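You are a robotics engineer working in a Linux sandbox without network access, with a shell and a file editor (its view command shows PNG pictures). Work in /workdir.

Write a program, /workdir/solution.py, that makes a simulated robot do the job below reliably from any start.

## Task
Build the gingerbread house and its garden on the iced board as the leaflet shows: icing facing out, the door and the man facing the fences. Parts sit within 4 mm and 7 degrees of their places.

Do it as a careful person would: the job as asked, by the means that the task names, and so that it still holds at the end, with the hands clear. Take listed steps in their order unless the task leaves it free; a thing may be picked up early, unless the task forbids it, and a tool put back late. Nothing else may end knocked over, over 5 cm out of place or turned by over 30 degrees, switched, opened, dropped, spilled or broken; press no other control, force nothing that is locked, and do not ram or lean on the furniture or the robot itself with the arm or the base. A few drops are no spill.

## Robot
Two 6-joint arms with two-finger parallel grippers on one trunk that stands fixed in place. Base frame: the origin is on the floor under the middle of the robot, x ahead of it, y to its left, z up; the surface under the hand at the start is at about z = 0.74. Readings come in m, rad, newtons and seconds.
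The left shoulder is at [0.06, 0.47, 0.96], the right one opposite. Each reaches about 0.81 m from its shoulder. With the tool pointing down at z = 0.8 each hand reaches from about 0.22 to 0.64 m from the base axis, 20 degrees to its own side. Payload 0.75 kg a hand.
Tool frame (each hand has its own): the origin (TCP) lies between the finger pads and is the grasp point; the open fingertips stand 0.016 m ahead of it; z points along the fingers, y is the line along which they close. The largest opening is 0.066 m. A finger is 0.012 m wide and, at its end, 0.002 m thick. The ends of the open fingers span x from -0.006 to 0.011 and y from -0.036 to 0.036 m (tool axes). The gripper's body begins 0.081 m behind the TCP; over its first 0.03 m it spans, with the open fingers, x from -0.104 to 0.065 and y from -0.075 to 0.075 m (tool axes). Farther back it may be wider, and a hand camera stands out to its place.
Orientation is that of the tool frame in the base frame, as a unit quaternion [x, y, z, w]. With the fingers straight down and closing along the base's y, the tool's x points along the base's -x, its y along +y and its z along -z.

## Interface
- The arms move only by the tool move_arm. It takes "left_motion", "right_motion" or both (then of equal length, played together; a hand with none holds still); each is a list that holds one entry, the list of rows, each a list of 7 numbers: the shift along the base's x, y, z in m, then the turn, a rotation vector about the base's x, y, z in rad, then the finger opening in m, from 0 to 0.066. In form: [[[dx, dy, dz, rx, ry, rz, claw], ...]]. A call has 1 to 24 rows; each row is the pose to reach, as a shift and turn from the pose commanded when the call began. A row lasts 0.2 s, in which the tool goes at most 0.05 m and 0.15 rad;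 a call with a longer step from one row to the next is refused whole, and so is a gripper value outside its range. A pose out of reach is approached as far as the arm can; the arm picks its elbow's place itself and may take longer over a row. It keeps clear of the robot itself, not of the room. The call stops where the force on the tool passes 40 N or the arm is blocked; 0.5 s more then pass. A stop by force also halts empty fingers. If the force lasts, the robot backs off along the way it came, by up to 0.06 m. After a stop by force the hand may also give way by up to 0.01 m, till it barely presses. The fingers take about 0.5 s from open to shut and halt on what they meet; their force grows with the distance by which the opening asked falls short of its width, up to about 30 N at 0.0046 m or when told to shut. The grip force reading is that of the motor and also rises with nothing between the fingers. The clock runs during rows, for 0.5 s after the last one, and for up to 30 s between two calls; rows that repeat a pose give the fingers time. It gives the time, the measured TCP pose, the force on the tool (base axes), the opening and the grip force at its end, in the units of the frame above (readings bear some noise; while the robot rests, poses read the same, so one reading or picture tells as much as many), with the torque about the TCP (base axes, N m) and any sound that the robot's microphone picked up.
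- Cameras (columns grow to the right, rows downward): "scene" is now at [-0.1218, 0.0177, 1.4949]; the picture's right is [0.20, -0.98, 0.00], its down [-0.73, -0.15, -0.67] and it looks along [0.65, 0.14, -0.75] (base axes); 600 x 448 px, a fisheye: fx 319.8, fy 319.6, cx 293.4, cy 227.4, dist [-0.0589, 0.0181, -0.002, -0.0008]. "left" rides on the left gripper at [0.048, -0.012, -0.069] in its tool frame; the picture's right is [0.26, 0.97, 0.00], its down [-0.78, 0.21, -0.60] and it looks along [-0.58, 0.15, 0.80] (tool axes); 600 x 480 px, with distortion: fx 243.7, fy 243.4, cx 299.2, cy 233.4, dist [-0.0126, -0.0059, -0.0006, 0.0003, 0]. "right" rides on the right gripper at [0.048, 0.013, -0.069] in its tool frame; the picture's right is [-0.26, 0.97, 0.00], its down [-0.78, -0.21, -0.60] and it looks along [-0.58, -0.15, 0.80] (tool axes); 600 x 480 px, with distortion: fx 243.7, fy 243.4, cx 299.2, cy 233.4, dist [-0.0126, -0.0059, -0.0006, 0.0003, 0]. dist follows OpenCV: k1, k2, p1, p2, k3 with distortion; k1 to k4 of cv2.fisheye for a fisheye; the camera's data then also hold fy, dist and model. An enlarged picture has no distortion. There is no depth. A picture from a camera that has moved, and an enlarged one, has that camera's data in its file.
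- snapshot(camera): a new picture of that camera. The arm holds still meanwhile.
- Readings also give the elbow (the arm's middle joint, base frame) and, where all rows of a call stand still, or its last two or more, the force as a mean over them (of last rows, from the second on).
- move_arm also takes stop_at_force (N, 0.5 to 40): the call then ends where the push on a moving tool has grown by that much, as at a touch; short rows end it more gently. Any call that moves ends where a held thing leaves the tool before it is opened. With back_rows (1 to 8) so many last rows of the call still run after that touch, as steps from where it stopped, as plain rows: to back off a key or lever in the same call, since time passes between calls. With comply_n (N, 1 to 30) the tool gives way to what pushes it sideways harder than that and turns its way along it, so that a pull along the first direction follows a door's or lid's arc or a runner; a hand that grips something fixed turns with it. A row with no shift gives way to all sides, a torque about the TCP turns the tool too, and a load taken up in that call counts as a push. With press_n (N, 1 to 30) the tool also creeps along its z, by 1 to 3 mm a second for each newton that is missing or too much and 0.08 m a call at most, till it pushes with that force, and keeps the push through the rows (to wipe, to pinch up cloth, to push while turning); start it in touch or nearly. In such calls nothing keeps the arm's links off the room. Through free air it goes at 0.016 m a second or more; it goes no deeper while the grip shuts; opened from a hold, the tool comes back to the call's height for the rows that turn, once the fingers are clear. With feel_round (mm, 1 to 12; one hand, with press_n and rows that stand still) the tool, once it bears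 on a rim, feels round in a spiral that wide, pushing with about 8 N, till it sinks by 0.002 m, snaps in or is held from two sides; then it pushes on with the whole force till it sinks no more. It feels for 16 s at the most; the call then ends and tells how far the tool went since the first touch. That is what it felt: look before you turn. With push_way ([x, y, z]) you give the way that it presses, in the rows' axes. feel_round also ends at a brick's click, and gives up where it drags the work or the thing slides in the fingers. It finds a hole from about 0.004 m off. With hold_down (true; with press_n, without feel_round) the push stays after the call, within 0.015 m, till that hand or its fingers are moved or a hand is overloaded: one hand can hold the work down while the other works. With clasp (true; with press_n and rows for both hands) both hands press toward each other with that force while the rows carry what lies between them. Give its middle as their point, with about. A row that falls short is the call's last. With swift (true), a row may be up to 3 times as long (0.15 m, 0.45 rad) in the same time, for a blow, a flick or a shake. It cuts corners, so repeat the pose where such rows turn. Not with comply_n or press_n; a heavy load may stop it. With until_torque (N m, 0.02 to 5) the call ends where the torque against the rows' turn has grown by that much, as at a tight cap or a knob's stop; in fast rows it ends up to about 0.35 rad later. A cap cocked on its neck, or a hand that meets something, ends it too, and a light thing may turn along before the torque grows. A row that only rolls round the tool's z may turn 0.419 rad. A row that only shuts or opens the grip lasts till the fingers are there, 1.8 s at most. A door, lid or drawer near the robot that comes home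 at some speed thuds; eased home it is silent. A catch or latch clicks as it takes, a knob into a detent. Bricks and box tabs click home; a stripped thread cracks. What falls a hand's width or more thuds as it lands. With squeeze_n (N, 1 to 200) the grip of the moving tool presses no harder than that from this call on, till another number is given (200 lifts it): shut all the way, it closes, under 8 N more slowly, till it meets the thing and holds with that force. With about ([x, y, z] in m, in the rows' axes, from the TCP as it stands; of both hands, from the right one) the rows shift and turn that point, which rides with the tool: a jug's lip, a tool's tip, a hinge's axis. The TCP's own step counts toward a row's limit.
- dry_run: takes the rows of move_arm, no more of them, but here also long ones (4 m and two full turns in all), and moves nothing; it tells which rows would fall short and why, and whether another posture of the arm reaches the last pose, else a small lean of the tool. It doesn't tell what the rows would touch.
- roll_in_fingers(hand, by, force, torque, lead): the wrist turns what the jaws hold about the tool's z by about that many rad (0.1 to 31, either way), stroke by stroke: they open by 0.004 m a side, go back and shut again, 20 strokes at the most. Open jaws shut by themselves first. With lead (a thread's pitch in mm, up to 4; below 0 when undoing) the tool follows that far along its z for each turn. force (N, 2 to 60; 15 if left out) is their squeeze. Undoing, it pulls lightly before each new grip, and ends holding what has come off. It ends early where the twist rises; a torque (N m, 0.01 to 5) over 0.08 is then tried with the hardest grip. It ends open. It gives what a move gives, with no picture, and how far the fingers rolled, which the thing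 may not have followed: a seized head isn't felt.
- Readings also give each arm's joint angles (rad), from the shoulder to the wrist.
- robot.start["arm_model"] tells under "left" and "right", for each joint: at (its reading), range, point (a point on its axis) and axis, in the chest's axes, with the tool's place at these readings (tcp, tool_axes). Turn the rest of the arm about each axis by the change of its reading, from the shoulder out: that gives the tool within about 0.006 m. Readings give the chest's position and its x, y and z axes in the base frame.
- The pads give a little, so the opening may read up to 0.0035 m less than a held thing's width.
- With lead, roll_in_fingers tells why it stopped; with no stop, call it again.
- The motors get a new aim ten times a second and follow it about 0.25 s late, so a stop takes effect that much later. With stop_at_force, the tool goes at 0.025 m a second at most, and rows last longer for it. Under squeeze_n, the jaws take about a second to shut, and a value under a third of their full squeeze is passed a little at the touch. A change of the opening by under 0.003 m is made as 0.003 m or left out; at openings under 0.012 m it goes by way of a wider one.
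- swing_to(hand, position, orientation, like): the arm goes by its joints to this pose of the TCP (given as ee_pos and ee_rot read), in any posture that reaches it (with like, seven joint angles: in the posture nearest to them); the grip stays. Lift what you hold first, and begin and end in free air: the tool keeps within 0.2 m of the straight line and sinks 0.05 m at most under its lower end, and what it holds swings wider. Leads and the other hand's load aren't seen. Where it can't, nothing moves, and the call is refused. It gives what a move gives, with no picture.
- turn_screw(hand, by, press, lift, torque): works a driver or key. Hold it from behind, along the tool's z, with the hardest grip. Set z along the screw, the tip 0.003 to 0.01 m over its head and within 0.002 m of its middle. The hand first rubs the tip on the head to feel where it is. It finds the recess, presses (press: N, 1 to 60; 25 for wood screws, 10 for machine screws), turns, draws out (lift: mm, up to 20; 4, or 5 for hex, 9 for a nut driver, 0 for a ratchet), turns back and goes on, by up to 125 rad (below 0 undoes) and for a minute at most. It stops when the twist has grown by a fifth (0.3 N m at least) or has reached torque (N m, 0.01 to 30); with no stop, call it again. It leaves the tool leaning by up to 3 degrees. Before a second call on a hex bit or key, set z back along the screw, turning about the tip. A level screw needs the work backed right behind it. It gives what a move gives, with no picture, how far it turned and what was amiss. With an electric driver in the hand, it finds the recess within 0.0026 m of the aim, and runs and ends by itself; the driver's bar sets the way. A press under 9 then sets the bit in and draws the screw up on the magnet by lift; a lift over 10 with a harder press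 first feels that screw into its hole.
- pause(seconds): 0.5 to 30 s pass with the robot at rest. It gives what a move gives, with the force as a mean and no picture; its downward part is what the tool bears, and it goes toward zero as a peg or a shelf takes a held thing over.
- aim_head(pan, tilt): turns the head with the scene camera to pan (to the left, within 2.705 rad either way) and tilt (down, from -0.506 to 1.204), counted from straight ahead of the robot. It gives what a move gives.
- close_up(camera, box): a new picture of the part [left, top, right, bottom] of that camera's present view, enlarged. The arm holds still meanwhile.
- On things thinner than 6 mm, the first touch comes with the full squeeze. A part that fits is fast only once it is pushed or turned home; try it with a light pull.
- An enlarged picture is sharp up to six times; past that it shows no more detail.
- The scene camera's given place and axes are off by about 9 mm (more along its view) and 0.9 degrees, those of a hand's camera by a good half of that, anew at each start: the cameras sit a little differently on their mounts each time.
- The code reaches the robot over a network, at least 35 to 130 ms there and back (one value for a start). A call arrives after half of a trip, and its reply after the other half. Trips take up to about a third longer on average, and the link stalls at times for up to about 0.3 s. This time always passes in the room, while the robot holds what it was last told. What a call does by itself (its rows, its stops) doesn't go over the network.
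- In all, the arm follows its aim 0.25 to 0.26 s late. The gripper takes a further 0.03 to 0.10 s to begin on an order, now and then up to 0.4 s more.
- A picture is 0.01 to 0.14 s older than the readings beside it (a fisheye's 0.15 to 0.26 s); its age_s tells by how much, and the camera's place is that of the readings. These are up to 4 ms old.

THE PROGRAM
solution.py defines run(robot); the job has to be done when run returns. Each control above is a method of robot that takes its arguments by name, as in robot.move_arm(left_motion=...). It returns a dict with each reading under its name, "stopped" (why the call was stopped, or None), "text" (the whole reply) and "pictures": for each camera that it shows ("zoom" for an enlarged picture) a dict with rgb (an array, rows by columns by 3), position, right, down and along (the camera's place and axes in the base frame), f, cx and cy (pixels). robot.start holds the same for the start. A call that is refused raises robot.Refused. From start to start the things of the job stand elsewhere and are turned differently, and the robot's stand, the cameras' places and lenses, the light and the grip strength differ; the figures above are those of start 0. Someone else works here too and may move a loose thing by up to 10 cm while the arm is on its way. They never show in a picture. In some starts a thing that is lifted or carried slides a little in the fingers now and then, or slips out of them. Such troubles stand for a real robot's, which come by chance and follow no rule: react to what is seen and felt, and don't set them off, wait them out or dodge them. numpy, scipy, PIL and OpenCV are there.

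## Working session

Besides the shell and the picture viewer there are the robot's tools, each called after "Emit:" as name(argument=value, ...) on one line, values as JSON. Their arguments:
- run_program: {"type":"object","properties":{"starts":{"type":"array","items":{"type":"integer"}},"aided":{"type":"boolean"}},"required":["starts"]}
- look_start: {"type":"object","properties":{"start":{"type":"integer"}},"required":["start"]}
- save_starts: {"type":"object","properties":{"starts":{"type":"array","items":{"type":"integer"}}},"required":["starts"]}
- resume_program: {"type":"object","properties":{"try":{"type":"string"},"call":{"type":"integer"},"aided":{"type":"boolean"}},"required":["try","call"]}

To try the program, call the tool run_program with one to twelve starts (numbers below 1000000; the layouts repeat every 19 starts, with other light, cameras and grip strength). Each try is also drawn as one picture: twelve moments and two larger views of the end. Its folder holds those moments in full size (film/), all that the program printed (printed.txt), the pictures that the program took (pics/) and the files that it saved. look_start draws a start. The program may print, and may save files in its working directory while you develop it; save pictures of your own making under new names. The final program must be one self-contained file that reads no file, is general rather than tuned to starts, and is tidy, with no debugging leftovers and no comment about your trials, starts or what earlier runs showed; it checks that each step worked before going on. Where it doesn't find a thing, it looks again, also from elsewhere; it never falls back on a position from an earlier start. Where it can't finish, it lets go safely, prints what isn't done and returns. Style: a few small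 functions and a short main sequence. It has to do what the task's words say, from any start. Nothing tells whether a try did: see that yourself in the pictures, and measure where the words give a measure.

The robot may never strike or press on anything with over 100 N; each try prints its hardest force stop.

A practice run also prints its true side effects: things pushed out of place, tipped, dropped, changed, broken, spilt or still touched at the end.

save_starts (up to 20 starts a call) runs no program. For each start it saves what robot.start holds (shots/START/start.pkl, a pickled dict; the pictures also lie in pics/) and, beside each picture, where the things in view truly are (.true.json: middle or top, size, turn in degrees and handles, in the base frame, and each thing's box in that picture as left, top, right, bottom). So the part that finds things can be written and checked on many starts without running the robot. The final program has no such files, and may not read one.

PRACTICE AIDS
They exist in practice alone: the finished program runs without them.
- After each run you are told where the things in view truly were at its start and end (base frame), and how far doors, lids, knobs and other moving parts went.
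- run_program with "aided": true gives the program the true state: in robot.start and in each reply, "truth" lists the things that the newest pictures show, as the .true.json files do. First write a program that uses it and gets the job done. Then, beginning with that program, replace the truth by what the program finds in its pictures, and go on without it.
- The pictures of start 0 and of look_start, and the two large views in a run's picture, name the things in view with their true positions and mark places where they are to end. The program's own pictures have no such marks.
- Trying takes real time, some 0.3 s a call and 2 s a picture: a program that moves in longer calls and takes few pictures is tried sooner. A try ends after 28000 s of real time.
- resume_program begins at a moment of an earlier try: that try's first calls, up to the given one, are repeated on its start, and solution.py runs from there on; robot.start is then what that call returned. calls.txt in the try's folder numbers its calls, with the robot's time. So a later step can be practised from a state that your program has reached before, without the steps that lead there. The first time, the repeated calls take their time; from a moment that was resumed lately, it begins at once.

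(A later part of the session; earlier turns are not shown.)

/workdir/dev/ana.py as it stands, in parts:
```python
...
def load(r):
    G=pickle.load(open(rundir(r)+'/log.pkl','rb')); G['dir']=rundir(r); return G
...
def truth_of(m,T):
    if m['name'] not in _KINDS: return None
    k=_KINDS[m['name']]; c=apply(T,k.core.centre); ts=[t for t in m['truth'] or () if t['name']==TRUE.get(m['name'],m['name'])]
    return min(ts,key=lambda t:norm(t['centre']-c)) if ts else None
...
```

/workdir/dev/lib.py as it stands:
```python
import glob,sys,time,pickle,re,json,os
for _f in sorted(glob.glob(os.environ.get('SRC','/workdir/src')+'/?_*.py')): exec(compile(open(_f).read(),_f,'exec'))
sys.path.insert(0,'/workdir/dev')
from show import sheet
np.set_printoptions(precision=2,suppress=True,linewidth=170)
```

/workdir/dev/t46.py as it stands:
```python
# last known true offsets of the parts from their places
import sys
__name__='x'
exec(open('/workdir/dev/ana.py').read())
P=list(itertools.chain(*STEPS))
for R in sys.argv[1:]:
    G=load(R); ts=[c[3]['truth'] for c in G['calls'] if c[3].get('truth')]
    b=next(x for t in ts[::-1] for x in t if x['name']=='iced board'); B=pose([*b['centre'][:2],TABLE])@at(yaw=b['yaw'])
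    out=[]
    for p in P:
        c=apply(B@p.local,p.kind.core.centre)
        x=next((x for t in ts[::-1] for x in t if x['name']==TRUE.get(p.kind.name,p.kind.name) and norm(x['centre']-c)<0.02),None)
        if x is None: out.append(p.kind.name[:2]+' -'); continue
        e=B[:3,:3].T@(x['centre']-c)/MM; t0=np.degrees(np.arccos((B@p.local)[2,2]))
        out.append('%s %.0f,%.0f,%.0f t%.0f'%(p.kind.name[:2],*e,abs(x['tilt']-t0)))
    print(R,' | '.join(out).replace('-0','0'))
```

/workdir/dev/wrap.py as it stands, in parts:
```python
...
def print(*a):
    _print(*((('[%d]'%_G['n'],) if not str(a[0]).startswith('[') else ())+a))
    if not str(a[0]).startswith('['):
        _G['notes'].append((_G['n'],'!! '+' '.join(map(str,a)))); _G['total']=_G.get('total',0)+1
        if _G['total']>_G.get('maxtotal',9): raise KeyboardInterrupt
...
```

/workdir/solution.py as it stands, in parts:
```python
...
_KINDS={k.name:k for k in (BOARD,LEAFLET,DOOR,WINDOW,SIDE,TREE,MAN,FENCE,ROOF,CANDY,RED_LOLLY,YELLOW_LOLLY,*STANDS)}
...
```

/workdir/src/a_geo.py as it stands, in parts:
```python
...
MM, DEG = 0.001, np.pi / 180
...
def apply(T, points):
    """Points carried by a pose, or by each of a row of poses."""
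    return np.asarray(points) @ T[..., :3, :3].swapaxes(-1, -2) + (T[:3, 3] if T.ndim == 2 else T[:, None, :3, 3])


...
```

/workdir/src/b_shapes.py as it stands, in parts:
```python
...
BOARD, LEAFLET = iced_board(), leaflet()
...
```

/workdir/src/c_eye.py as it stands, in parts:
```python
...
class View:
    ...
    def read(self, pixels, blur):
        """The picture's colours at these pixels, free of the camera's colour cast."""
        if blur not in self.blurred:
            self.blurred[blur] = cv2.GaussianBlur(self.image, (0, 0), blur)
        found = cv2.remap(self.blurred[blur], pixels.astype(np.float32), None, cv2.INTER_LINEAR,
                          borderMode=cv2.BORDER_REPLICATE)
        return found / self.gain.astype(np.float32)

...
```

Emit:
run_program(starts=[115,117,120,121,122,123,124,127,128,129,130,131], aided=true)

```text
start 115: the program ran to its end; ended at 1977 s after 1122 calls; force stops 0; side effects: none; picture: runs/017_start115/film.png
truly, at the start (base frame, m): iced board middle [0.462, -0.042, 0.756], turned -90.0 degrees; gingerbread door gable middle [0.51, 0.219, 0.812], turned -94.0 degrees; gingerbread window gable middle [0.581, 0.214, 0.812], turned -94.0 degrees; gingerbread side wall middle [0.371, 0.23, 0.783], turned -94.0 degrees; gingerbread side wall middle [0.441, 0.225, 0.783], turned -94.0 degrees; gingerbread roof middle [0.382, 0.356, 0.754], turned -90.0 degrees; gingerbread roof middle [0.675, 0.341, 0.754], turned 69.0 degrees; biscuit tree middle [0.548, -0.275, 0.793], turned -87.0 degrees; biscuit tree middle [0.553, -0.359, 0.793], turned -87.0 degrees; gingerbread man middle [0.466, -0.322, 0.786], turned -87.0 degrees; wafer fence middle [0.379, -0.284, 0.772], turned -87.0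 degrees; wafer fence middle [0.383, -0.368, 0.772], turned -87.0 degrees; red lollipop middle [0.606, -0.315, 0.748], turned 12.0 degrees; candy stick middle [0.339, -0.486, 0.758], turned -57.0 degrees; trimmings stand middle [0.466, -0.322, 0.754], turned -87.0 degrees; wall stand middle [0.476, 0.222, 0.751], turned -94.0 degrees
truly, at the end (base frame, m): iced board middle [0.463, -0.042, 0.756], turned -90.0 degrees; gingerbread door gable middle [0.451, -0.043, 0.814], turned -90.0 degrees; gingerbread window gable middle [0.544, -0.042, 0.814], turned 90.0 degrees; gingerbread side wall middle [0.498, -0.093, 0.785], turned 0.0 degrees; gingerbread side wall middle [0.498, 0.009, 0.785], turned 180.0 degrees; gingerbread roof middle [0.498, -0.087, 0.85], turned 90.0 degrees; gingerbread roof middle [0.498, 0.002, 0.85], turned 90.0 degrees; biscuit tree middle [0.523, 0.072, 0.795], turned -90.0 degrees; biscuit tree middle [0.522, -0.157, 0.795], turned -90.0 degrees; gingerbread man middle [0.405, -0.042, 0.788], turned -90.0 degrees; wafer fence middle [0.368, 0.007, 0.774], turned -90.0 degrees; wafer fence middle [0.369, -0.092, 0.774], turned 91.0 degrees; red lollipop middle [0.423, 0.07, 0.791], turned 75.0 degrees; yellow lollipop middle [0.424, -0.155, 0.791], turned 136.0 degrees; candy stick middle [0.498, -0.042, 0.881], turned 90.0 degrees; candy rest middle [0.338, -0.485, 0.748], turned -57.0 degrees
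[262] the side wall goes askew
[484] something holds the left hand back
[955] the yellow lollipop goes askew
[1122] All parts are in their places.
calls 1122 sim 1970 s real 6486 s cpu 412 s

start 117: the program ran to its end; ended at 1579 s after 894 calls; force stops 0; side effects: none; picture: runs/017_start117/film.png
truly, at the start (base frame, m): iced board middle [0.462, -0.042, 0.756], turned -90.0 degrees; gingerbread door gable middle [0.497, 0.22, 0.812], turned -89.0 degrees; gingerbread window gable middle [0.568, 0.221, 0.812], turned -89.0 degrees; gingerbread side wall middle [0.358, 0.219, 0.783], turned -89.0 degrees; gingerbread side wall middle [0.428, 0.22, 0.783], turned -89.0 degrees; gingerbread roof middle [0.361, 0.459, 0.754], turned 36.0 degrees; gingerbread roof middle [0.642, 0.375, 0.754], turned -133.0 degrees; biscuit tree middle [0.563, -0.292, 0.793], turned -92.0 degrees; biscuit tree middle [0.56, -0.376, 0.793], turned -92.0 degrees; gingerbread man middle [0.476, -0.33, 0.786], turned -92.0 degrees; wafer fence middle [0.393, -0.285, 0.772], turned -92.0 degrees; wafer fence middle [0.39, -0.369, 0.772], turned -92.0 degrees; red lollipop middle [0.701, -0.452, 0.748], turned 15.0 degrees; yellow lollipop middle [0.426, -0.468, 0.772], turned -110.0 degrees; candy stick middle [0.505, -0.493, 0.758], turned -105.0 degrees; wall stand middle [0.463, 0.22, 0.751], turned -89.0 degrees
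truly, at the end (base frame, m): iced board middle [0.463, -0.042, 0.756], turned -90.0 degrees; gingerbread door gable middle [0.451, -0.043, 0.814], turned -90.0 degrees; gingerbread window gable middle [0.544, -0.043, 0.814], turned 90.0 degrees; gingerbread side wall middle [0.498, -0.093, 0.785], turned 0.0 degrees; gingerbread side wall middle [0.498, 0.008, 0.785], turned -180.0 degrees; gingerbread roof middle [0.498, 0.002, 0.85], turned -90.0 degrees; gingerbread roof middle [0.499, -0.087, 0.85], turned -90.0 degrees; biscuit tree middle [0.523, 0.072, 0.795], turned -90.0 degrees; biscuit tree middle [0.523, -0.157, 0.795], turned -90.0 degrees; gingerbread man middle [0.404, -0.043, 0.788], turned -90.0 degrees; wafer fence middle [0.368, 0.007, 0.774], turned -90.0 degrees; wafer fence middle [0.369, -0.092, 0.775], turned 90.0 degrees; red lollipop middle [0.423, 0.07, 0.791], turned -128.0 degrees; yellow lollipop middle [0.422, -0.154, 0.791], turned 152.0 degrees; candy stick middle [0.497, -0.043, 0.881], turned 90.0 degrees
[351] the roof goes askew
[373] the roof goes askew
[540] the tree doesn't go in
[730] the yellow lollipop goes askew
[894] All parts are in their places.
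calls 894 sim 1573 s real 5345 s cpu 352 s

start 120: the program ran to its end; ended at 1281 s after 734 calls; force stops 0; side effects: none; picture: runs/017_start120/film.png
truly, at the start (base frame, m): iced board middle [0.462, 0.028, 0.756], turned -90.0 degrees; gingerbread door gable middle [0.499, 0.281, 0.812], turned -94.0 degrees; gingerbread window gable middle [0.57, 0.276, 0.812], turned -94.0 degrees; gingerbread side wall middle [0.361, 0.291, 0.783], turned -94.0 degrees; gingerbread side wall middle [0.431, 0.286, 0.783], turned -94.0 degrees; gingerbread roof middle [0.375, 0.443, 0.754], turned -93.0 degrees; gingerbread roof middle [0.721, 0.474, 0.754], turned 91.0 degrees; biscuit tree middle [0.553, -0.202, 0.793], turned -90.0 degrees; biscuit tree middle [0.553, -0.286, 0.793], turned -90.0 degrees; gingerbread man middle [0.468, -0.244, 0.786], turned -90.0 degrees; wafer fence middle [0.383, -0.202, 0.772], turned -90.0 degrees; wafer fence middle [0.383, -0.286, 0.772], turned -90.0 degrees; red lollipop middle [0.545, -0.345, 0.753], turned 165.0 degrees; yellow lollipop middle [0.317, -0.382, 0.748], turned -20.0 degrees; candy stick middle [0.445, -0.404, 0.758], turned -87.0 degrees; wall stand middle [0.466, 0.284, 0.751], turned -94.0 degrees
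truly, at the end (base frame, m): iced board middle [0.463, 0.028, 0.756], turned -90.0 degrees; gingerbread door gable middle [0.451, 0.028, 0.814], turned -90.0 degrees; gingerbread window gable middle [0.544, 0.028, 0.814], turned 90.0 degrees; gingerbread side wall middle [0.498, -0.022, 0.785], turned 0.0 degrees; gingerbread side wall middle [0.498, 0.079, 0.785], turned -180.0 degrees; gingerbread roof middle [0.498, -0.017, 0.85], turned -90.0 degrees; gingerbread roof middle [0.498, 0.073, 0.85], turned 90.0 degrees; biscuit tree middle [0.523, 0.143, 0.795], turned -91.0 degrees; biscuit tree middle [0.523, -0.086, 0.795], turned -90.0 degrees; gingerbread man middle [0.405, 0.029, 0.788], turned -90.0 degrees; wafer fence middle [0.368, 0.079, 0.774], turned 90.0 degrees; wafer fence middle [0.368, -0.021, 0.774], turned 89.0 degrees; red lollipop middle [0.421, 0.141, 0.791], turned -126.0 degrees; yellow lollipop middle [0.423, -0.082, 0.791], turned -165.0 degrees; candy stick middle [0.499, 0.028, 0.881], turned -113.0 degrees
[734] All parts are in their places.
calls 734 sim 1274 s real 4229 s cpu 293 s

start 121: the program ran to its end; ended at 1224 s after 674 calls; force stops 0; side effects: none; picture: runs/017_start121/film.png
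truly, at the start (base frame, m): iced board middle [0.498, -0.007, 0.756], turned -90.0 degrees; gingerbread door gable middle [0.537, 0.243, 0.812], turned -90.0 degrees; gingerbread window gable middle [0.608, 0.243, 0.812], turned -90.0 degrees; gingerbread side wall middle [0.398, 0.243, 0.783], turned -90.0 degrees; gingerbread side wall middle [0.468, 0.243, 0.783], turned -90.0 degrees; gingerbread roof middle [0.426, 0.435, 0.754], turned -95.0 degrees; gingerbread roof middle [0.756, 0.421, 0.754], turned 176.0 degrees; biscuit tree middle [0.637, -0.257, 0.793], turned -88.0 degrees; biscuit tree middle [0.64, -0.341, 0.793], turned -88.0 degrees; gingerbread man middle [0.553, -0.303, 0.786], turned -88.0 degrees; wafer fence middle [0.467, -0.265, 0.772], turned -88.0 degrees; wafer fence middle [0.47, -0.349, 0.772], turned -88.0 degrees; red lollipop middle [0.349, -0.207, 0.748], turned 16.0 degrees; yellow lollipop middle [0.497, -0.449, 0.759], turned 125.0 degrees; candy stick middle [0.564, -0.447, 0.758], turned -103.0 degrees; trimmings stand middle [0.553, -0.303, 0.754], turned -88.0 degrees
truly, at the end (base frame, m): iced board middle [0.509, -0.001, 0.756], turned -89.0 degrees; gingerbread door gable middle [0.498, -0.001, 0.814], turned -89.0 degrees; gingerbread window gable middle [0.59, 0.0, 0.814], turned 91.0 degrees; gingerbread side wall middle [0.546, -0.051, 0.785], turned 1.0 degrees; gingerbread side wall middle [0.544, 0.05, 0.785], turned -179.0 degrees; gingerbread roof middle [0.545, -0.046, 0.85], turned -89.0 degrees; gingerbread roof middle [0.544, 0.044, 0.85], turned 91.0 degrees; biscuit tree middle [0.637, -0.257, 0.793], turned -88.0 degrees; biscuit tree middle [0.64, -0.341, 0.793], turned -88.0 degrees; gingerbread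 man middle [0.553, -0.303, 0.786], turned -88.0 degrees; wafer fence middle [0.467, -0.265, 0.772], turned -88.0 degrees; wafer fence middle [0.47, -0.349, 0.772], turned -88.0 degrees; red lollipop middle [0.349, -0.207, 0.748], turned 16.0 degrees; yellow lollipop middle [0.497, -0.449, 0.759], turned 125.0 degrees; candy stick middle [0.564, -0.447, 0.758], turned -103.0 degrees; trimmings stand middle [0.553, -0.303, 0.754], turned -88.0 degrees
[138] the fingers missed the window gable
[154] something holds the right hand back
[598] no grip gets the window gable to its place
[604] no grip gets the window gable to its place
[616] no grip gets the window gable to its place
[622] no grip gets the window gable to its place
[634] no grip gets the window gable to its place
[640] no grip gets the window gable to its place
[641] no grip gets the candy stick to its place
[643] no grip gets the candy stick to its place
[654] no grip gets the window gable to its place
[660] no grip gets the window gable to its place
[661] no grip gets the candy stick to its place
[663] no grip gets the candy stick to its place
[674] no grip gets the window gable to its place
too many troubles
calls 674 sim 1224 s real 3994 s cpu 325 s

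start 122: the program ran to its end; ended at 4580 s after 1828 calls; force stops 0; side effects: none; picture: runs/017_start122/film.png
truly, at the start (base frame, m): iced board middle [0.392, 0.028, 0.756], turned -90.0 degrees; gingerbread door gable middle [0.453, 0.266, 0.812], turned -95.0 degrees; gingerbread window gable middle [0.524, 0.259, 0.812], turned -95.0 degrees; gingerbread side wall middle [0.315, 0.279, 0.783], turned -95.0 degrees; gingerbread side wall middle [0.384, 0.272, 0.783], turned -95.0 degrees; gingerbread roof middle [0.338, 0.443, 0.754], turned -121.0 degrees; gingerbread roof middle [0.5, 0.518, 0.754], turned 13.0 degrees; biscuit tree middle [0.485, -0.212, 0.793], turned -84.0 degrees; biscuit tree middle [0.493, -0.296, 0.793], turned -84.0 degrees; gingerbread man middle [0.404, -0.262, 0.786], turned -84.0 degrees; wafer fence middle [0.315, -0.229, 0.772], turned -84.0 degrees; wafer fence middle [0.324, -0.313, 0.772], turned -84.0 degrees; red lollipop middle [0.525, -0.063, 0.752], turned 28.0 degrees; yellow lollipop middle [0.211, -0.173, 0.748], turned -180.0 degrees; candy stick middle [0.43, -0.418, 0.758], turned -128.0 degrees; wall stand middle [0.419, 0.269, 0.751], turned -95.0 degrees
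truly, at the end (base frame, m): iced board middle [0.392, 0.028, 0.756], turned -90.0 degrees; gingerbread door gable middle [0.38, 0.029, 0.814], turned -90.0 degrees; gingerbread window gable middle [0.473, 0.028, 0.814], turned 90.0 degrees; gingerbread side wall middle [0.427, -0.022, 0.785], turned 0.0 degrees; gingerbread side wall middle [0.427, 0.079, 0.785], turned 180.0 degrees; gingerbread roof middle [0.427, -0.016, 0.85], turned -90.0 degrees; gingerbread roof middle [0.428, 0.073, 0.85], turned -90.0 degrees; biscuit tree middle [0.452, 0.143, 0.795], turned -90.0 degrees; biscuit tree middle [0.452, -0.086, 0.795], turned -90.0 degrees; gingerbread man middle [0.404, -0.262, 0.786], turned -84.0 degrees; wafer fence middle [0.315, -0.229, 0.772], turned -84.0 degrees; wafer fence middle [0.324, -0.313, 0.772], turned -84.0 degrees; red lollipop middle [0.353, 0.139, 0.791], turned 154.0 degrees; candy stick middle [0.429, 0.028, 0.881], turned 90.0 degrees; candy rest middle [0.429, -0.419, 0.748], turned -128.0 degrees
[265] the roof goes askew
[325] something holds the left hand back
[805] can't find the yellow lollipop
[992] can't find the yellow lollipop
[1196] can't find the yellow lollipop
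[1388] can't find the yellow lollipop
[1612] can't find the yellow lollipop
[1815] can't find the yellow lollipop
[1828] step 5 of the leaflet can't be finished
[1828] Not done: yellow lollipop, man, fence, fence
calls 1828 sim 4574 s real 11596 s cpu 747 s

start 123: the program ran to its end; ended at 1977 s after 1084 calls; force stops 0; side effects: none; picture: runs/017_start123/film.png
truly, at the start (base frame, m): iced board middle [0.533, -0.042, 0.756], turned -90.0 degrees; gingerbread door gable middle [0.579, 0.214, 0.812], turned -100.0 degrees; gingerbread window gable middle [0.649, 0.202, 0.812], turned -100.0 degrees; gingerbread side wall middle [0.442, 0.238, 0.783], turned -100.0 degrees; gingerbread side wall middle [0.511, 0.226, 0.783], turned -100.0 degrees; gingerbread roof middle [0.418, 0.406, 0.754], turned -31.0 degrees; gingerbread roof middle [0.771, 0.365, 0.754], turned -11.0 degrees; biscuit tree middle [0.651, -0.302, 0.793], turned -101.0 degrees; biscuit tree middle [0.635, -0.385, 0.793], turned -101.0 degrees; gingerbread man middle [0.559, -0.328, 0.786], turned -101.0 degrees; wafer fence middle [0.484, -0.27, 0.772], turned -101.0 degrees; wafer fence middle [0.468, -0.353, 0.772], turned -101.0 degrees; red lollipop middle [0.436, -0.396, 0.754], turned 41.0 degrees; yellow lollipop middle [0.483, -0.219, 0.748], turned -86.0 degrees; candy stick middle [0.42, -0.474, 0.758], turned -56.0 degrees; trimmings stand middle [0.559, -0.328, 0.754], turned -101.0 degrees
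truly, at the end (base frame, m): iced board middle [0.533, -0.042, 0.756], turned -90.0 degrees; gingerbread door gable middle [0.522, -0.043, 0.814], turned -90.0 degrees; gingerbread window gable middle [0.615, -0.042, 0.814], turned 90.0 degrees; gingerbread roof middle [0.569, 0.002, 0.85], turned 90.0 degrees; gingerbread roof middle [0.569, -0.087, 0.85], turned -90.0 degrees; biscuit tree middle [0.594, 0.072, 0.795], turned -90.0 degrees; biscuit tree middle [0.593, -0.157, 0.795], turned -90.0 degrees; gingerbread man middle [0.475, -0.042, 0.788], turned -90.0 degrees; wafer fence middle [0.44, 0.008, 0.774], turned -90.0 degrees; wafer fence middle [0.441, -0.092, 0.774], turned 90.0 degrees; red lollipop middle [0.495, 0.069, 0.791], turned -112.0 degrees; yellow lollipop middle [0.494, -0.155, 0.791], turned -142.0 degrees; candy stick middle [0.567, -0.042, 0.881], turned 90.0 degrees; candy rest middle [0.42, -0.474, 0.748], turned -56.0 degrees
[82] the left arm stopped: stopped in row 5 (left hand): the held thing left the tool; the commanded pose is now the measured one
[107] no grip gets the window gable to its place
[112] no grip gets the window gable to its place
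[119] the fingers missed the door gable
[419] the right arm stopped: stopped in row 7 (right hand): the held thing left the tool; the commanded pose is now the measured one
[580] the right arm stopped: stopped in row 7 (right hand): the held thing left the tool; the commanded pose is now the measured one
[809] the tree doesn't go in
[1084] All parts are in their places.
calls 1084 sim 1971 s real 6452 s cpu 442 s

start 124: the program ran to its end; ended at 1350 s after 779 calls; force stops 0; side effects: none; picture: runs/017_start124/film.png
truly, at the start (base frame, m): iced board middle [0.462, -0.113, 0.756], turned -90.0 degrees; gingerbread door gable middle [0.51, 0.156, 0.812], turned -96.0 degrees; gingerbread window gable middle [0.58, 0.149, 0.812], turned -96.0 degrees; gingerbread side wall middle [0.371, 0.17, 0.783], turned -96.0 degrees; gingerbread side wall middle [0.441, 0.163, 0.783], turned -96.0 degrees; gingerbread roof middle [0.396, 0.316, 0.754], turned -90.0 degrees; gingerbread roof middle [0.677, 0.358, 0.754], turned -106.0 degrees; biscuit tree middle [0.58, -0.384, 0.793], turned -97.0 degrees; biscuit tree middle [0.57, -0.467, 0.793], turned -97.0 degrees; gingerbread man middle [0.491, -0.415, 0.786], turned -97.0 degrees; wafer fence middle [0.411, -0.364, 0.772], turned -97.0 degrees; wafer fence middle [0.401, -0.447, 0.772], turned -97.0 degrees; red lollipop middle [0.33, -0.262, 0.748], turned 178.0 degrees; yellow lollipop middle [0.491, -0.71, 0.748], turned 20.0 degrees; candy stick middle [0.469, -0.559, 0.758], turned -102.0 degrees; wall stand middle [0.476, 0.16, 0.751], turned -96.0 degrees
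truly, at the end (base frame, m): iced board middle [0.462, -0.113, 0.756], turned -90.0 degrees; gingerbread door gable middle [0.451, -0.113, 0.814], turned -90.0 degrees; gingerbread window gable middle [0.543, -0.114, 0.814], turned 90.0 degrees; gingerbread side wall middle [0.497, -0.165, 0.785], turned 0.0 degrees; gingerbread side wall middle [0.498, -0.062, 0.785], turned 180.0 degrees; gingerbread roof middle [0.498, -0.158, 0.85], turned -90.0 degrees; gingerbread roof middle [0.497, -0.069, 0.85], turned -90.0 degrees; biscuit tree middle [0.523, 0.001, 0.795], turned -90.0 degrees; biscuit tree middle [0.522, -0.228, 0.795], turned -90.0 degrees; gingerbread man middle [0.404, -0.113, 0.788], turned -91.0 degrees; wafer fence middle [0.369, -0.063, 0.774], turned -90.0 degrees; wafer fence middle [0.369, -0.163, 0.774], turned 90.0 degrees; red lollipop middle [0.423, 0.0, 0.791], turned -150.0 degrees; yellow lollipop middle [0.422, -0.224, 0.791], turned -89.0 degrees; candy stick middle [0.497, -0.113, 0.881], turned 90.0 degrees; candy rest middle [0.468, -0.56, 0.748], turned -102.0 degrees
[698] the fence doesn't go in
[779] All parts are in their places.
calls 779 sim 1344 s real 4886 s cpu 309 s

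start 127: the program ran to its end; ended at 1420 s after 819 calls; force stops 0; side effects: none; picture: runs/017_start127/film.png
truly, at the start (base frame, m): iced board middle [0.427, -0.007, 0.756], turned -90.0 degrees; gingerbread door gable middle [0.47, 0.229, 0.812], turned -91.0 degrees; gingerbread window gable middle [0.541, 0.228, 0.812], turned -91.0 degrees; gingerbread side wall middle [0.331, 0.232, 0.783], turned -91.0 degrees; gingerbread side wall middle [0.401, 0.231, 0.783], turned -91.0 degrees; gingerbread roof middle [0.347, 0.391, 0.754], turned -90.0 degrees; gingerbread roof middle [0.565, 0.474, 0.754], turned 73.0 degrees; biscuit tree middle [0.556, -0.258, 0.793], turned -98.0 degrees; biscuit tree middle [0.545, -0.341, 0.793], turned -98.0 degrees; gingerbread man middle [0.466, -0.289, 0.786], turned -98.0 degrees; wafer fence middle [0.387, -0.236, 0.772], turned -98.0 degrees; wafer fence middle [0.376, -0.319, 0.772], turned -98.0 degrees; red lollipop middle [0.592, -0.409, 0.748], turned 136.0 degrees; yellow lollipop middle [0.595, -0.189, 0.753], turned 145.0 degrees; candy stick middle [0.34, -0.431, 0.758], turned -115.0 degrees; wall stand middle [0.436, 0.23, 0.751], turned -91.0 degrees
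truly, at the end (base frame, m): iced board middle [0.427, -0.007, 0.756], turned -90.0 degrees; gingerbread door gable middle [0.415, -0.007, 0.814], turned -90.0 degrees; gingerbread window gable middle [0.508, -0.007, 0.814], turned 90.0 degrees; gingerbread side wall middle [0.463, -0.057, 0.785], turned 0.0 degrees; gingerbread side wall middle [0.462, 0.044, 0.785], turned 180.0 degrees; gingerbread roof middle [0.462, -0.052, 0.85], turned -90.0 degrees; gingerbread roof middle [0.462, 0.037, 0.85], turned 90.0 degrees; biscuit tree middle [0.487, 0.108, 0.795], turned -91.0 degrees; biscuit tree middle [0.488, -0.122, 0.795], turned -90.0 degrees; gingerbread man middle [0.369, -0.007, 0.788], turned -90.0 degrees; wafer fence middle [0.334, 0.044, 0.774], turned -90.0 degrees; wafer fence middle [0.333, -0.056, 0.774], turned 90.0 degrees; red lollipop middle [0.388, 0.107, 0.791], turned 32.0 degrees; yellow lollipop middle [0.386, -0.118, 0.791], turned -78.0 degrees; candy stick middle [0.463, -0.007, 0.881], turned -90.0 degrees; candy rest middle [0.34, -0.429, 0.748], turned -115.0 degrees
[110] the left arm can't reach
[139] the window gable doesn't go in
[819] All parts are in their places.
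calls 819 sim 1412 s real 4859 s cpu 319 s

start 128: the program ran to its end; ended at 1421 s after 772 calls; force stops 0; side effects: none; picture: runs/017_start128/film.png
truly, at the start (base frame, m): iced board middle [0.462, -0.113, 0.756], turned -90.0 degrees; gingerbread door gable middle [0.515, 0.167, 0.812], turned -80.0 degrees; gingerbread window gable middle [0.585, 0.179, 0.812], turned -80.0 degrees; gingerbread side wall middle [0.378, 0.144, 0.783], turned -80.0 degrees; gingerbread side wall middle [0.447, 0.155, 0.783], turned -80.0 degrees; gingerbread roof middle [0.346, 0.371, 0.754], turned -93.0 degrees; gingerbread roof middle [0.681, 0.364, 0.754], turned -134.0 degrees; biscuit tree middle [0.552, -0.343, 0.793], turned -90.0 degrees; biscuit tree middle [0.552, -0.427, 0.793], turned -90.0 degrees; gingerbread man middle [0.467, -0.385, 0.786], turned -90.0 degrees; wafer fence middle [0.382, -0.343, 0.772], turned -90.0 degrees; wafer fence middle [0.382, -0.427, 0.772], turned -90.0 degrees; red lollipop middle [0.771, -0.345, 0.748], turned 71.0 degrees; yellow lollipop middle [0.646, -0.66, 0.748], turned 21.0 degrees; candy stick middle [0.432, -0.526, 0.758], turned -86.0 degrees; wall stand middle [0.481, 0.161, 0.751], turned -80.0 degrees
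truly, at the end (base frame, m): iced board middle [0.463, -0.113, 0.756], turned -90.0 degrees; gingerbread door gable middle [0.451, -0.113, 0.814], turned -90.0 degrees; gingerbread window gable middle [0.544, -0.114, 0.814], turned 90.0 degrees; gingerbread side wall middle [0.498, -0.163, 0.785], turned 0.0 degrees; gingerbread side wall middle [0.498, -0.062, 0.785], turned 180.0 degrees; gingerbread roof middle [0.499, -0.158, 0.85], turned -90.0 degrees; gingerbread roof middle [0.498, -0.069, 0.85], turned -90.0 degrees; biscuit tree middle [0.519, 0.002, 0.796], turned -91.0 degrees; biscuit tree middle [0.523, -0.229, 0.795], turned -90.0 degrees; gingerbread man middle [0.405, -0.113, 0.788], turned -90.0 degrees; wafer fence middle [0.369, -0.063, 0.774], turned -89.0 degrees; wafer fence middle [0.368, -0.163, 0.775], turned 90.0 degrees; red lollipop middle [0.421, -0.001, 0.791], turned -104.0 degrees; yellow lollipop middle [0.424, -0.226, 0.791], turned 165.0 degrees; candy stick middle [0.497, -0.114, 0.881], turned 90.0 degrees; candy rest middle [0.432, -0.526, 0.748], turned -86.0 degrees
[772] All parts are in their places.
calls 772 sim 1414 s real 5058 s cpu 315 s

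start 129: the program ran to its end; ended at 1409 s after 815 calls; force stops 0; side effects: none; picture: runs/017_start129/film.png
truly, at the start (base frame, m): iced board middle [0.427, -0.078, 0.756], turned -90.0 degrees; gingerbread door gable middle [0.466, 0.172, 0.812], turned -90.0 degrees; gingerbread window gable middle [0.537, 0.172, 0.812], turned -90.0 degrees; gingerbread side wall middle [0.327, 0.172, 0.783], turned -90.0 degrees; gingerbread side wall middle [0.397, 0.172, 0.783], turned -90.0 degrees; gingerbread roof middle [0.347, 0.32, 0.754], turned -90.0 degrees; gingerbread roof middle [0.681, 0.361, 0.754], turned 69.0 degrees; biscuit tree middle [0.59, -0.367, 0.793], turned -105.0 degrees; biscuit tree middle [0.568, -0.448, 0.793], turned -105.0 degrees; gingerbread man middle [0.497, -0.385, 0.786], turned -105.0 degrees; wafer fence middle [0.426, -0.323, 0.772], turned -105.0 degrees; wafer fence middle [0.404, -0.404, 0.772], turned -105.0 degrees; red lollipop middle [0.731, -0.502, 0.748], turned 22.0 degrees; yellow lollipop middle [0.38, -0.685, 0.752], turned 27.0 degrees; candy stick middle [0.433, -0.516, 0.758], turned -100.0 degrees; wall stand middle [0.432, 0.172, 0.751], turned -90.0 degrees
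truly, at the end (base frame, m): iced board middle [0.427, -0.078, 0.756], turned -90.0 degrees; gingerbread door gable middle [0.416, -0.077, 0.814], turned -90.0 degrees; gingerbread window gable middle [0.508, -0.077, 0.814], turned 90.0 degrees; gingerbread side wall middle [0.463, -0.128, 0.785], turned 0.0 degrees; gingerbread side wall middle [0.462, -0.027, 0.785], turned -180.0 degrees; gingerbread roof middle [0.463, -0.122, 0.85], turned -90.0 degrees; gingerbread roof middle [0.463, -0.032, 0.85], turned 90.0 degrees; biscuit tree middle [0.487, 0.037, 0.795], turned -91.0 degrees; biscuit tree middle [0.487, -0.193, 0.795], turned -90.0 degrees; gingerbread man middle [0.369, -0.078, 0.788], turned -90.0 degrees; wafer fence middle [0.333, -0.028, 0.774], turned -89.0 degrees; wafer fence middle [0.334, -0.127, 0.775], turned 90.0 degrees; red lollipop middle [0.387, 0.033, 0.791], turned -150.0 degrees; yellow lollipop middle [0.389, -0.19, 0.791], turned -45.0 degrees; candy stick middle [0.462, -0.077, 0.881], turned 90.0 degrees; candy rest middle [0.433, -0.517, 0.748], turned -100.0 degrees
[815] All parts are in their places.
calls 815 sim 1403 s real 5033 s cpu 325 s

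start 130: the program ran to its end; ended at 1333 s after 765 calls; force stops 0; side effects: none; picture: runs/017_start130/film.png
truly, at the start (base frame, m): iced board middle [0.392, 0.028, 0.756], turned -90.0 degrees; gingerbread door gable middle [0.444, 0.283, 0.812], turned -96.0 degrees; gingerbread window gable middle [0.515, 0.276, 0.812], turned -96.0 degrees; gingerbread side wall middle [0.306, 0.297, 0.783], turned -96.0 degrees; gingerbread side wall middle [0.376, 0.29, 0.783], turned -96.0 degrees; gingerbread roof middle [0.32, 0.533, 0.754], turned -97.0 degrees; gingerbread roof middle [0.595, 0.447, 0.754], turned 119.0 degrees; biscuit tree middle [0.473, -0.227, 0.793], turned -92.0 degrees; biscuit tree middle [0.471, -0.311, 0.793], turned -92.0 degrees; gingerbread man middle [0.387, -0.266, 0.786], turned -92.0 degrees; wafer fence middle [0.303, -0.222, 0.772], turned -92.0 degrees; wafer fence middle [0.301, -0.306, 0.772], turned -92.0 degrees; red lollipop middle [0.588, -0.157, 0.748], turned 156.0 degrees; yellow lollipop middle [0.704, -0.34, 0.748], turned 65.0 degrees; candy stick middle [0.386, -0.415, 0.758], turned -103.0 degrees; wall stand middle [0.41, 0.286, 0.751], turned -96.0 degrees
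truly, at the end (base frame, m): iced board middle [0.392, 0.028, 0.756], turned -90.0 degrees; gingerbread door gable middle [0.38, 0.028, 0.814], turned -90.0 degrees; gingerbread window gable middle [0.473, 0.028, 0.814], turned 90.0 degrees; gingerbread side wall middle [0.428, -0.022, 0.785], turned 0.0 degrees; gingerbread side wall middle [0.427, 0.08, 0.785], turned -180.0 degrees; gingerbread roof middle [0.428, 0.073, 0.85], turned -90.0 degrees; gingerbread roof middle [0.428, -0.016, 0.85], turned 90.0 degrees; biscuit tree middle [0.452, 0.143, 0.795], turned -91.0 degrees; biscuit tree middle [0.452, -0.086, 0.795], turned -90.0 degrees; gingerbread man middle [0.334, 0.028, 0.788], turned -90.0 degrees; wafer fence middle [0.298, 0.078, 0.774], turned 90.0 degrees; wafer fence middle [0.298, -0.021, 0.774], turned 90.0 degrees; red lollipop middle [0.352, 0.14, 0.791], turned -54.0 degrees; yellow lollipop middle [0.352, -0.085, 0.791], turned -46.0 degrees; candy stick middle [0.426, 0.028, 0.881], turned 90.0 degrees; candy rest middle [0.386, -0.414, 0.748], turned -103.0 degrees
[296] the roof goes askew
[365] the left arm stopped: stopped in row 7 (left hand): the held thing left the tool; the commanded pose is now the measured one
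[765] All parts are in their places.
calls 765 sim 1327 s real 4544 s cpu 309 s

start 131: the program ran to its end; ended at 1679 s after 979 calls; force stops 0; side effects: none; picture: runs/017_start131/film.png
truly, at the start (base frame, m): iced board middle [0.462, 0.028, 0.756], turned -90.0 degrees; gingerbread door gable middle [0.515, 0.281, 0.812], turned -87.0 degrees; gingerbread window gable middle [0.586, 0.285, 0.812], turned -87.0 degrees; gingerbread side wall middle [0.376, 0.273, 0.783], turned -87.0 degrees; gingerbread side wall middle [0.446, 0.277, 0.783], turned -87.0 degrees; gingerbread roof middle [0.361, 0.487, 0.754], turned 54.0 degrees; gingerbread roof middle [0.542, 0.546, 0.754], turned -173.0 degrees; biscuit tree middle [0.547, -0.255, 0.793], turned -109.0 degrees; biscuit tree middle [0.52, -0.334, 0.793], turned -109.0 degrees; gingerbread man middle [0.453, -0.267, 0.786], turned -109.0 degrees; wafer fence middle [0.387, -0.199, 0.772], turned -109.0 degrees; wafer fence middle [0.359, -0.278, 0.772], turned -109.0 degrees; red lollipop middle [0.329, -0.32, 0.755], turned 49.0 degrees; yellow lollipop middle [0.466, -0.35, 0.756], turned 2.0 degrees; candy stick middle [0.402, -0.397, 0.758], turned -109.0 degrees; wall stand middle [0.481, 0.279, 0.751], turned -87.0 degrees
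truly, at the end (base frame, m): iced board middle [0.463, 0.028, 0.756], turned -90.0 degrees; gingerbread door gable middle [0.451, 0.028, 0.814], turned -90.0 degrees; gingerbread window gable middle [0.544, 0.028, 0.814], turned 90.0 degrees; gingerbread side wall middle [0.498, -0.022, 0.785], turned 0.0 degrees; gingerbread side wall middle [0.499, 0.079, 0.785], turned 180.0 degrees; gingerbread roof middle [0.497, -0.017, 0.85], turned 90.0 degrees; gingerbread roof middle [0.498, 0.073, 0.85], turned 90.0 degrees; biscuit tree middle [0.523, 0.143, 0.795], turned -91.0 degrees; biscuit tree middle [0.522, -0.086, 0.795], turned -90.0 degrees; gingerbread man middle [0.405, 0.028, 0.788], turned -90.0 degrees; wafer fence middle [0.369, 0.078, 0.774], turned -90.0 degrees; wafer fence middle [0.367, -0.021, 0.774], turned 90.0 degrees; red lollipop middle [0.422, 0.141, 0.791], turned -95.0 degrees; yellow lollipop middle [0.424, -0.084, 0.791], turned 19.0 degrees; candy stick middle [0.498, 0.028, 0.881], turned -90.0 degrees; candy rest middle [0.403, -0.396, 0.748], turned -109.0 degrees
[670] the tree doesn't go in
[696] the tree doesn't go in
[979] All parts are in their places.
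calls 979 sim 1673 s real 5942 s cpu 349 s
```

```bash
cd /workdir; timeout 400 python dev/t46.py 17:115 17:117 17:120 17:123 17:124 17:127 17:128 17:129 17:130 17:131 2>&1 | cut -c1-330; timeout 100 python dev/ana.py 17:121 ls 100 200 | cut -c1-700
```

```text
17:115 wi 0,0,1 t0 | do 1,-1,1 t0 | si 0,0,1 t0 | si 0,0,1 t0 | ro 1,0,1 t0 | ro 0,0,1 t0 | ca 0,0,0 t0 | tr 1,0,0 t0 | tr 0,-1,0 t0 | re 0,0,1 t2 | ye 1,1,1 t2 | ma 0,0,1 t0 | fe 1,-1,1 t0 | fe 0,0,1 t0
17:117 wi 1,0,1 t0 | do 1,-1,1 t0 | si 1,0,1 t0 | si 0,0,1 t0 | ro 1,1,1 t0 | ro 0,0,1 t0 | ca 1,-1,0 t0 | tr 1,0,0 t0 | tr 0,0,0 t0 | re 0,0,1 t0 | ye 0,-1,1 t0 | ma 1,-1,1 t0 | fe 1,-1,1 t0 | fe 0,0,2 t0
17:120 wi 0,0,1 t0 | do 0,-1,1 t0 | si 0,0,1 t0 | si -1,0,1 t0 | ro 1,0,1 t0 | ro -1,0,1 t0 | ca 0,1,0 t0 | tr 0,0,0 t0 | tr -1,0,0 t0 | re -1,-2,1 t3 | ye -2,0,1 t3 | ma -1,0,1 t0 | fe -1,-1,1 t0 | fe -1,-1,1 t0
17:123 wi 0,1,1 t0 | do 1,0,1 t0 | si 0,1,1 t0 | si 0,2,1 t0 | ro 1,1,1 t0 | ro 0,1,1 t0 | ca 0,-1,0 t0 | tr 1,1,0 t0 | tr 0,0,0 t0 | re 1,2,1 t3 | ye 1,1,1 t3 | ma 0,0,1 t0 | fe 0,1,1 t0 | fe 0,2,1 t0
17:124 wi 1,0,1 t0 | do 0,0,1 t0 | si 0,1,1 t0 | si 1,0,1 t0 | ro 1,1,1 t0 | ro 0,0,1 t0 | ca 0,0,0 t0 | tr 1,1,0 t0 | tr 0,0,0 t0 | re -1,1,1 t2 | ye -1,0,1 t3 | ma 0,0,1 t0 | fe 0,1,1 t0 | fe 0,1,1 t0
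17:127 wi 0,0,1 t0 | do 0,-1,1 t0 | si 0,0,1 t0 | si -1,1,1 t0 | ro 1,0,1 t0 | ro 0,0,1 t0 | ca 0,1,0 t0 | tr 0,0,0 t0 | tr 0,1,0 t0 | re -2,1,1 t3 | ye -1,-1,1 t3 | ma 0,0,1 t0 | fe -1,1,1 t0 | fe -1,0,1 t0
17:128 wi 1,0,1 t0 | do 0,-1,1 t0 | si 0,0,1 t0 | si -1,0,1 t0 | ro 1,1,1 t0 | ro 0,0,1 t0 | ca 1,-1,0 t0 | tr 0,-4,1 t6 | tr 1,0,0 t0 | re 0,-2,1 t3 | ye 1,1,1 t3 | ma 0,0,1 t0 | fe 0,0,1 t0 | fe 0,-1,2 t0
17:129 wi -1,0,1 t0 | do -1,0,1 t0 | si 0,0,1 t0 | si -1,1,1 t0 | ro 0,1,1 t0 | ro -2,1,1 t0 | ca -1,0,0 t0 | tr 0,0,0 t0 | tr 0,0,0 t0 | re 1,0,1 t3 | ye 0,2,1 t3 | ma 0,0,1 t0 | fe 0,0,1 t0 | fe -1,1,2 t0
17:130 wi 0,0,1 t0 | do 0,-1,1 t0 | si -1,0,1 t0 | si -1,1,1 t0 | ro 0,1,1 t0 | ro -1,1,1 t0 | ca 0,-1,0 t0 | tr 0,0,0 t0 | tr -1,0,0 t0 | re 0,0,1 t0 | ye 1,0,1 t3 | ma 0,0,1 t0 | fe 0,0,1 t0 | fe -1,0,1 t0
17:131 wi 0,0,1 t0 | do 0,-1,1 t0 | si 0,1,1 t0 | si -1,0,1 t0 | ro 1,-1,1 t0 | ro -1,0,1 t0 | ca 0,0,0 t0 | tr 0,0,0 t0 | tr -1,-1,0 t0 | re -1,-1,1 t0 | ye 0,1,1 t3 | ma 0,0,1 t0 | fe 0,0,1 t0 | fe -1,-2,1 t0
45:n101 s iced boar + 0.87/450 d0.1,0.0 | 46:n101 s window ga* + 0.94/216 0.93/216 d3.5,0.9 | 47:n102 r iced boar + 0.59/264 d0.2,0.0 | 48:n102 r window ga* + 0.65/357 d0.2,0.1
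#102 put_down right window gable
49:n104 s iced boar + 0.84/450 d0.1,0.0 | 50:n104 s window ga* + 0.92/218 d0.8,0.2 | 51:n105 r iced boar NO 0.47/302 | 52:n105 r window ga* + 0.60/355 d0.1,0.0 | 53:n109 l iced boar + 0.84/414 d0.0,0.0 | 54:n109 l window ga* + 0.77/234 d0.4,0.2 | 55:n110 s iced boar + 0.73/336 d0.1,0.0 | 56:n110 s window ga* + 0.85/182 d0.4,0.1 | 57:n111 r iced boar + 0.51/317 d0.0,0.0 | 58:n111 r window ga* + 0.64/354 d0.0,0.0 | 59:n114 l iced boar + 0.80/380 d0.0,0.0 | 60:n114 l window ga* + 0.83/187 d0.2,0.1 | 61:n115 s iced boar + 0.75/316 d0.0,0.0 | 62:n115 s window ga* + 0.84/153 d0.2,0.1 | 63:n116 r iced boar NO 0.49/392 | 64:n116 r window ga* + 0.61/359 d0.0,0.0 | 65:n118 l iced boar + 0.78/379 d0.0,
#126 pick_up right window gable
75:n130 r iced boar + 0.71/334 d0.1,0.0 | 76:n130 r window ga NO 0.29/180 | 77:n131 s iced boar + 0.84/450 d0.0,0.0 | 78:n131 s window ga + 0.63/389 0.63/389 d0.3,1.2 | 79:n133 r iced boar + 0.75/281 d0.0,0.0 | 80:n133 r window ga NO 0.38/156 | 81:n134 s iced boar + 0.86/450 d0.0,0.0 | 82:n134 s window ga + 0.58/362 0.59/361 d0.6,0.8
#138 !! the fingers missed the window gable
83:n143 s iced boar + 0.89/450 0.04/450 0.90/450 d12.1,0.9 | 84:n144 s window ga + 0.56/379 d0.2,0.1
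#144 pick_up right window gable
85:n147 r iced boar + 0.65/279 d0.0,0.0 | 86:n147 r window ga + 0.77/182 0.72/184 0.81/187 d9.8,3.3 | 87:n151 r iced boar + 0.82/279 d0.1,0.0 | 88:n151 r window ga + 0.79/172 d0.9,0.5
#154 !! something holds the right hand back
89:n159 s iced boar + 0.92/450 d0.1,0.0 | 90:n160 s window ga + 0.85/364 0.84/373 d1.2,1.1
#160 pick_up right window gable
91:n163 r iced boar + 0.84/277 d0.0,0.0 | 92:n163 r window ga + 0.80/154 d0.2,0.1 | 93:n167 r iced boar + 0.79/259 d0.0,0.0 | 94:n167 r window ga + 0.81/157 d0.1,0.1 | 95:n172 s window ga* + 0.69/217 0.24/405 0.82/422 d11.1,13.1 | 96:n173 r window ga* + 0.88/248 d0.3,0.6
#173 put_down right window gable
97:n176 s iced boar + 0.85/450 d0.2,0.1 | 98:n176 s window ga* + 0.90/214 0.64/212 0.89/215 d3.4,4.4 | 99:n177 r iced boar + 0.77/249 0.73/292 d0.1,0.0 | 100:n177 r window ga* + 0.61/211 d0.0,0.2
#177 hand_over right window gable
101:n179 s window ga* + 0.97/213 0.95/197 d3.5,0.7 | 102:n180 r window ga* + 0.66/240 d0.1,0.1 | 103:n182 l fingers + 0.58/64 d0.0,0.0 | 104:n182 l window ga* + 0.79/98 0.86/103 d0.4,0.9 | 105:n184 l fingers + 0.86/83 d0.1,0.0 | 106:n184 l window ga* + 0.82/92 d0.1,0.1 | 107:n191 s window ga* + 0.98/228 d1.4,0.4 | 108:n192 l window ga* + 0.76/132 d0.1,0.5
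#192 put_down left window gable
109:n194 s iced boar + 0.85/450 d0.1,0.0 | 110:n194 s window ga* + 0.86/176 0.87/175 d2.5,0.8 | 111:n195 l iced boar + 0.93/91 d0.0,0.1 | 112:n195 l window ga* + 0.87/150 d0.1,0.2 | 113:n199 r iced boar + 0.83/360 d0.0,0.0 | 114:n199 r window ga* + 0.68/217 0.74/219 d0.4,0.5 | 115:n200 s iced boar + 0.87/327 d0.1,0.0 | 116:n200 s window ga* + 0.83/61 0.44/58 d1.1,1.3
```

```bash
cd /workdir; timeout 100 python dev/ana.py 17:121 ls 117 126 | cut -c1-900;  timeout 100 python dev/ana.py 17:121 ls 200 700 | grep '#' | cut -c1-60 | tr '\n' ' ';  timeout 100 python dev/ana.py 17:121 ls 200 625 | tr '|' '\n' | grep "window" | grep -v '#' | cut -c1-80 | tail -42 | tr '\n' '|'
```

```text
65:n118 l iced boar + 0.78/379 d0.0,0.0 | 66:n118 l window ga* + 0.79/176 d0.2,0.0 | 67:n119 s iced boar + 0.74/307 d0.0,0.0 | 68:n119 s window ga* + 0.83/154 d0.2,0.1 | 69:n120 r iced boar NO 0.45/345 | 70:n120 r window ga* + 0.62/361 d0.0,0.0 | 71:n125 r iced boar + 0.65/367 d0.1,0.0 | 72:n125 r window ga NO 0.42/344 | 73:n126 s iced boar + 0.84/366 d0.0,0.0 | 74:n126 s window ga + 0.56/347 0.22/338 0.70/347 d7.8,7.1
#126 pick_up right window gable

#216 pick_up left door gable #231 put_down left door gable #261 pick_up left side wall #271 put_down left side wall #304 pick_up left side wall #317 hand_over left side wall #334 put_down right side wall #379 pick_up right window gable #390 put_down right window gable #428 pick_up left door gable #439 put_down left door gable #472 pick_up left roof #482 put_down left roof #508 pick_up right roof #522 put_down right roof #547 pick_up left roof #560 put_down left roof #598 !! no grip gets the window gable to its place #604 !! no grip gets the window gable to its place #616 !! no grip gets the window gable to its place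 #622 !! no grip gets the window gable to its place #634 !! no grip gets the window gable to its place #640 !! no grip gets the window gable to its place #641 !! no grip gets the candy stick to its place #643 !! no grip gets the candy stick to its place #654 !! no grip gets the window gable to its place #660 !! no grip gets the window gable to its place #661 !! no grip gets the candy stick to its place #663 !! no grip gets the candy stick to its place #674 !! no grip gets the window gable to its place  334:n402 s window ga* + 0.80/157 d0.2,0.1 | 336:n403 r window ga* + 0.77/87 0.74/87 d0.1,0.4 | 338:n409 l window ga* + 0.76/124 d0.5,0.2 | 340:n410 s window ga* + 0.63/120 d0.0,0.0 | 342:n411 r window ga* + 0.62/85 0.71/94 d0.1,0.2 | 344:n413 l window ga* + 0.66/120 d0.1,0.1 | 346:n414 s window ga* + 0.56/118 0.58/116 d0.1,0.1 | 348:n415 r window ga* + 0.66/77 0.63/80 d0.0,0.1 | 350:n420 r window ga + 0.82/107 d0.8,1.4 | 387:n472 s window ga + 0.98/290 d1.1,0.3| 424:n527 s window ga + 0.95/208 d0.1,0.1 | 428:n528 r window ga + 0.87/124 d0.0,0.1 | 432:n532 l window ga + 0.70/200 0.73/176 d0.6,1.1 | 436:n533 s window ga + 0.94/165 d0.0,0.1 | 440:n534 r window ga + 0.69/31 d0.0,0.0 | 444:n537 l window ga + 0.67/180 d0.1,0.2 | 448:n538 s window ga + 0.97/160 d0.1,0.0 | 452:n539 r window ga + 0.82/144 d0.1,0.1 | 456:n541 l window ga + 0.58/141 d0.1,0.1 | 460:n542 s window ga + 0.96/163 0.85/159 d1.7,0.8 | 464:n543 r window ga + 0.84/103 d0.4,1.2 | 474:n564 s window ga + 0.92/81 0.88/80 d1.1,0.6 | 478:n565 l window ga + 0.85/38 d0.1,0.2 | 482:n569 r window ga + 0.66/69 0.70/90 d2.4,0.2 | 486:n570 s window ga + 0.84/38 d0.0,0.1 | 490:n571 l window ga + 0.97/33 d0.2,0.2 | 494:n573 r window ga + 0.66/63 d0.3,0.4 | 498:n574 s window ga + 0.86/33 d0.1,0.3 | 502:n575 l window ga + 0.97/39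 d0.1,0.2 | 506:n577 r window ga + 0.60/33 0.42/29 0.56/37 d2.7,1.1 | 510:n578 s window ga none 0.49/29 | 514:n579 l window ga + 0.93/42 d1.0,1.3 | 522:n592 s window ga none 0.74/27 | 526:n596 s window ga none 0.84/28 | 527:n598 r window ga none 0.75/19| 529:n602 s window ga none 0.63/27 | 530:n604 r window ga none 0.80/21| 535:n610 s window ga none 0.66/27 | 539:n614 s window ga none 0.81/28 | 540:n616 r window ga none 0.53/26| 542:n620 s window ga none 0.81/28 | 543:n622 r window ga none 0.68/25|
```

```bash
cd /workdir; timeout 200 python dev/ana.py 17:121 see 3 0.8 66 69 70 72 74 76; cat > dev/t56.py <<'EOF'
# belief against truth for one kind over a range of calls: RUN:START NAME lo hi
import sys
A=sys.argv[1:]; __name__='x'; exec(open('/workdir/dev/ana.py').read())
G=load(A[0]); last=None
for m in G['meas']:
    if m['name'].startswith(A[1]) and int(A[2])<=m['n']<=int(A[3]):
        t=truth_of(m,m['T']); b=next((x for x in m['truth'] if x['name']=='iced board'),None)
        if not t or not b: continue
        c=apply(m['T'],_KINDS[m['name']].core.centre); B=apply(m['board'],BOARD.core.centre)
        s='bel %s t%.0f true %s t%s'%(np.round((c-B)/MM,1),np.arccos(m['T'][2,2])/DEG,np.round((np.array(t['centre'])-b['centre'])/MM).astype(int),t.get('tilt',0))
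        print(m['n'],m['cam'][0],m['r'],'%.2f/%d'%m['fits'][-1][:2],s)
EOF
timeout 100 python dev/t56.py 17:121 window 104 135
```

```text
104 s True 0.92/218 bel [76.1  0.  98.4] t4 true [76  0 98] t2
105 r True 0.60/355 bel [76.1  0.  98.4] t4 true [76  0 98] t2
109 l True 0.77/234 bel [78.4 -2.1 76.5] t4 true [78 -1 77] t3
110 s True 0.85/182 bel [78.  -2.  76.3] t4 true [78 -1 77] t3
111 r True 0.64/354 bel [78.1 -2.1 76.3] t4 true [78 -1 77] t3
114 l True 0.83/187 bel [77.6 -0.6 63.7] t4 true [77  0 64] t3
115 s True 0.84/153 bel [77.5 -0.5 63.6] t4 true [77  0 64] t3
116 r True 0.61/359 bel [77.4 -0.5 63.6] t4 true [77  0 64] t3
118 l True 0.79/176 bel [77.8 -1.8 59.4] t4 true [77 -1 60] t3
119 s True 0.83/154 bel [77.6 -1.7 59.3] t4 true [77 -1 60] t3
120 r True 0.62/361 bel [77.6 -1.7 59.4] t4 true [77 -1 60] t3
125 r False 0.42/344 bel [81.  -0.5 57.5] t0 true [92 -1 57] t12
126 s True 0.70/347 bel [84.  -0.5 64.7] t7 true [92 -1 57] t12
130 r False 0.29/180 bel [84.  -0.5 64.7] t7 true [92 -1 57] t12
131 s True 0.63/389 bel [83.7 -0.5 64.6] t8 true [92 -1 57] t12
133 r False 0.38/156 bel [83.7 -0.6 64.6] t8 true [93  0 57] t13
134 s True 0.59/361 bel [83.8 -0.6 65.1] t9 true [93  0 57] t13
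```

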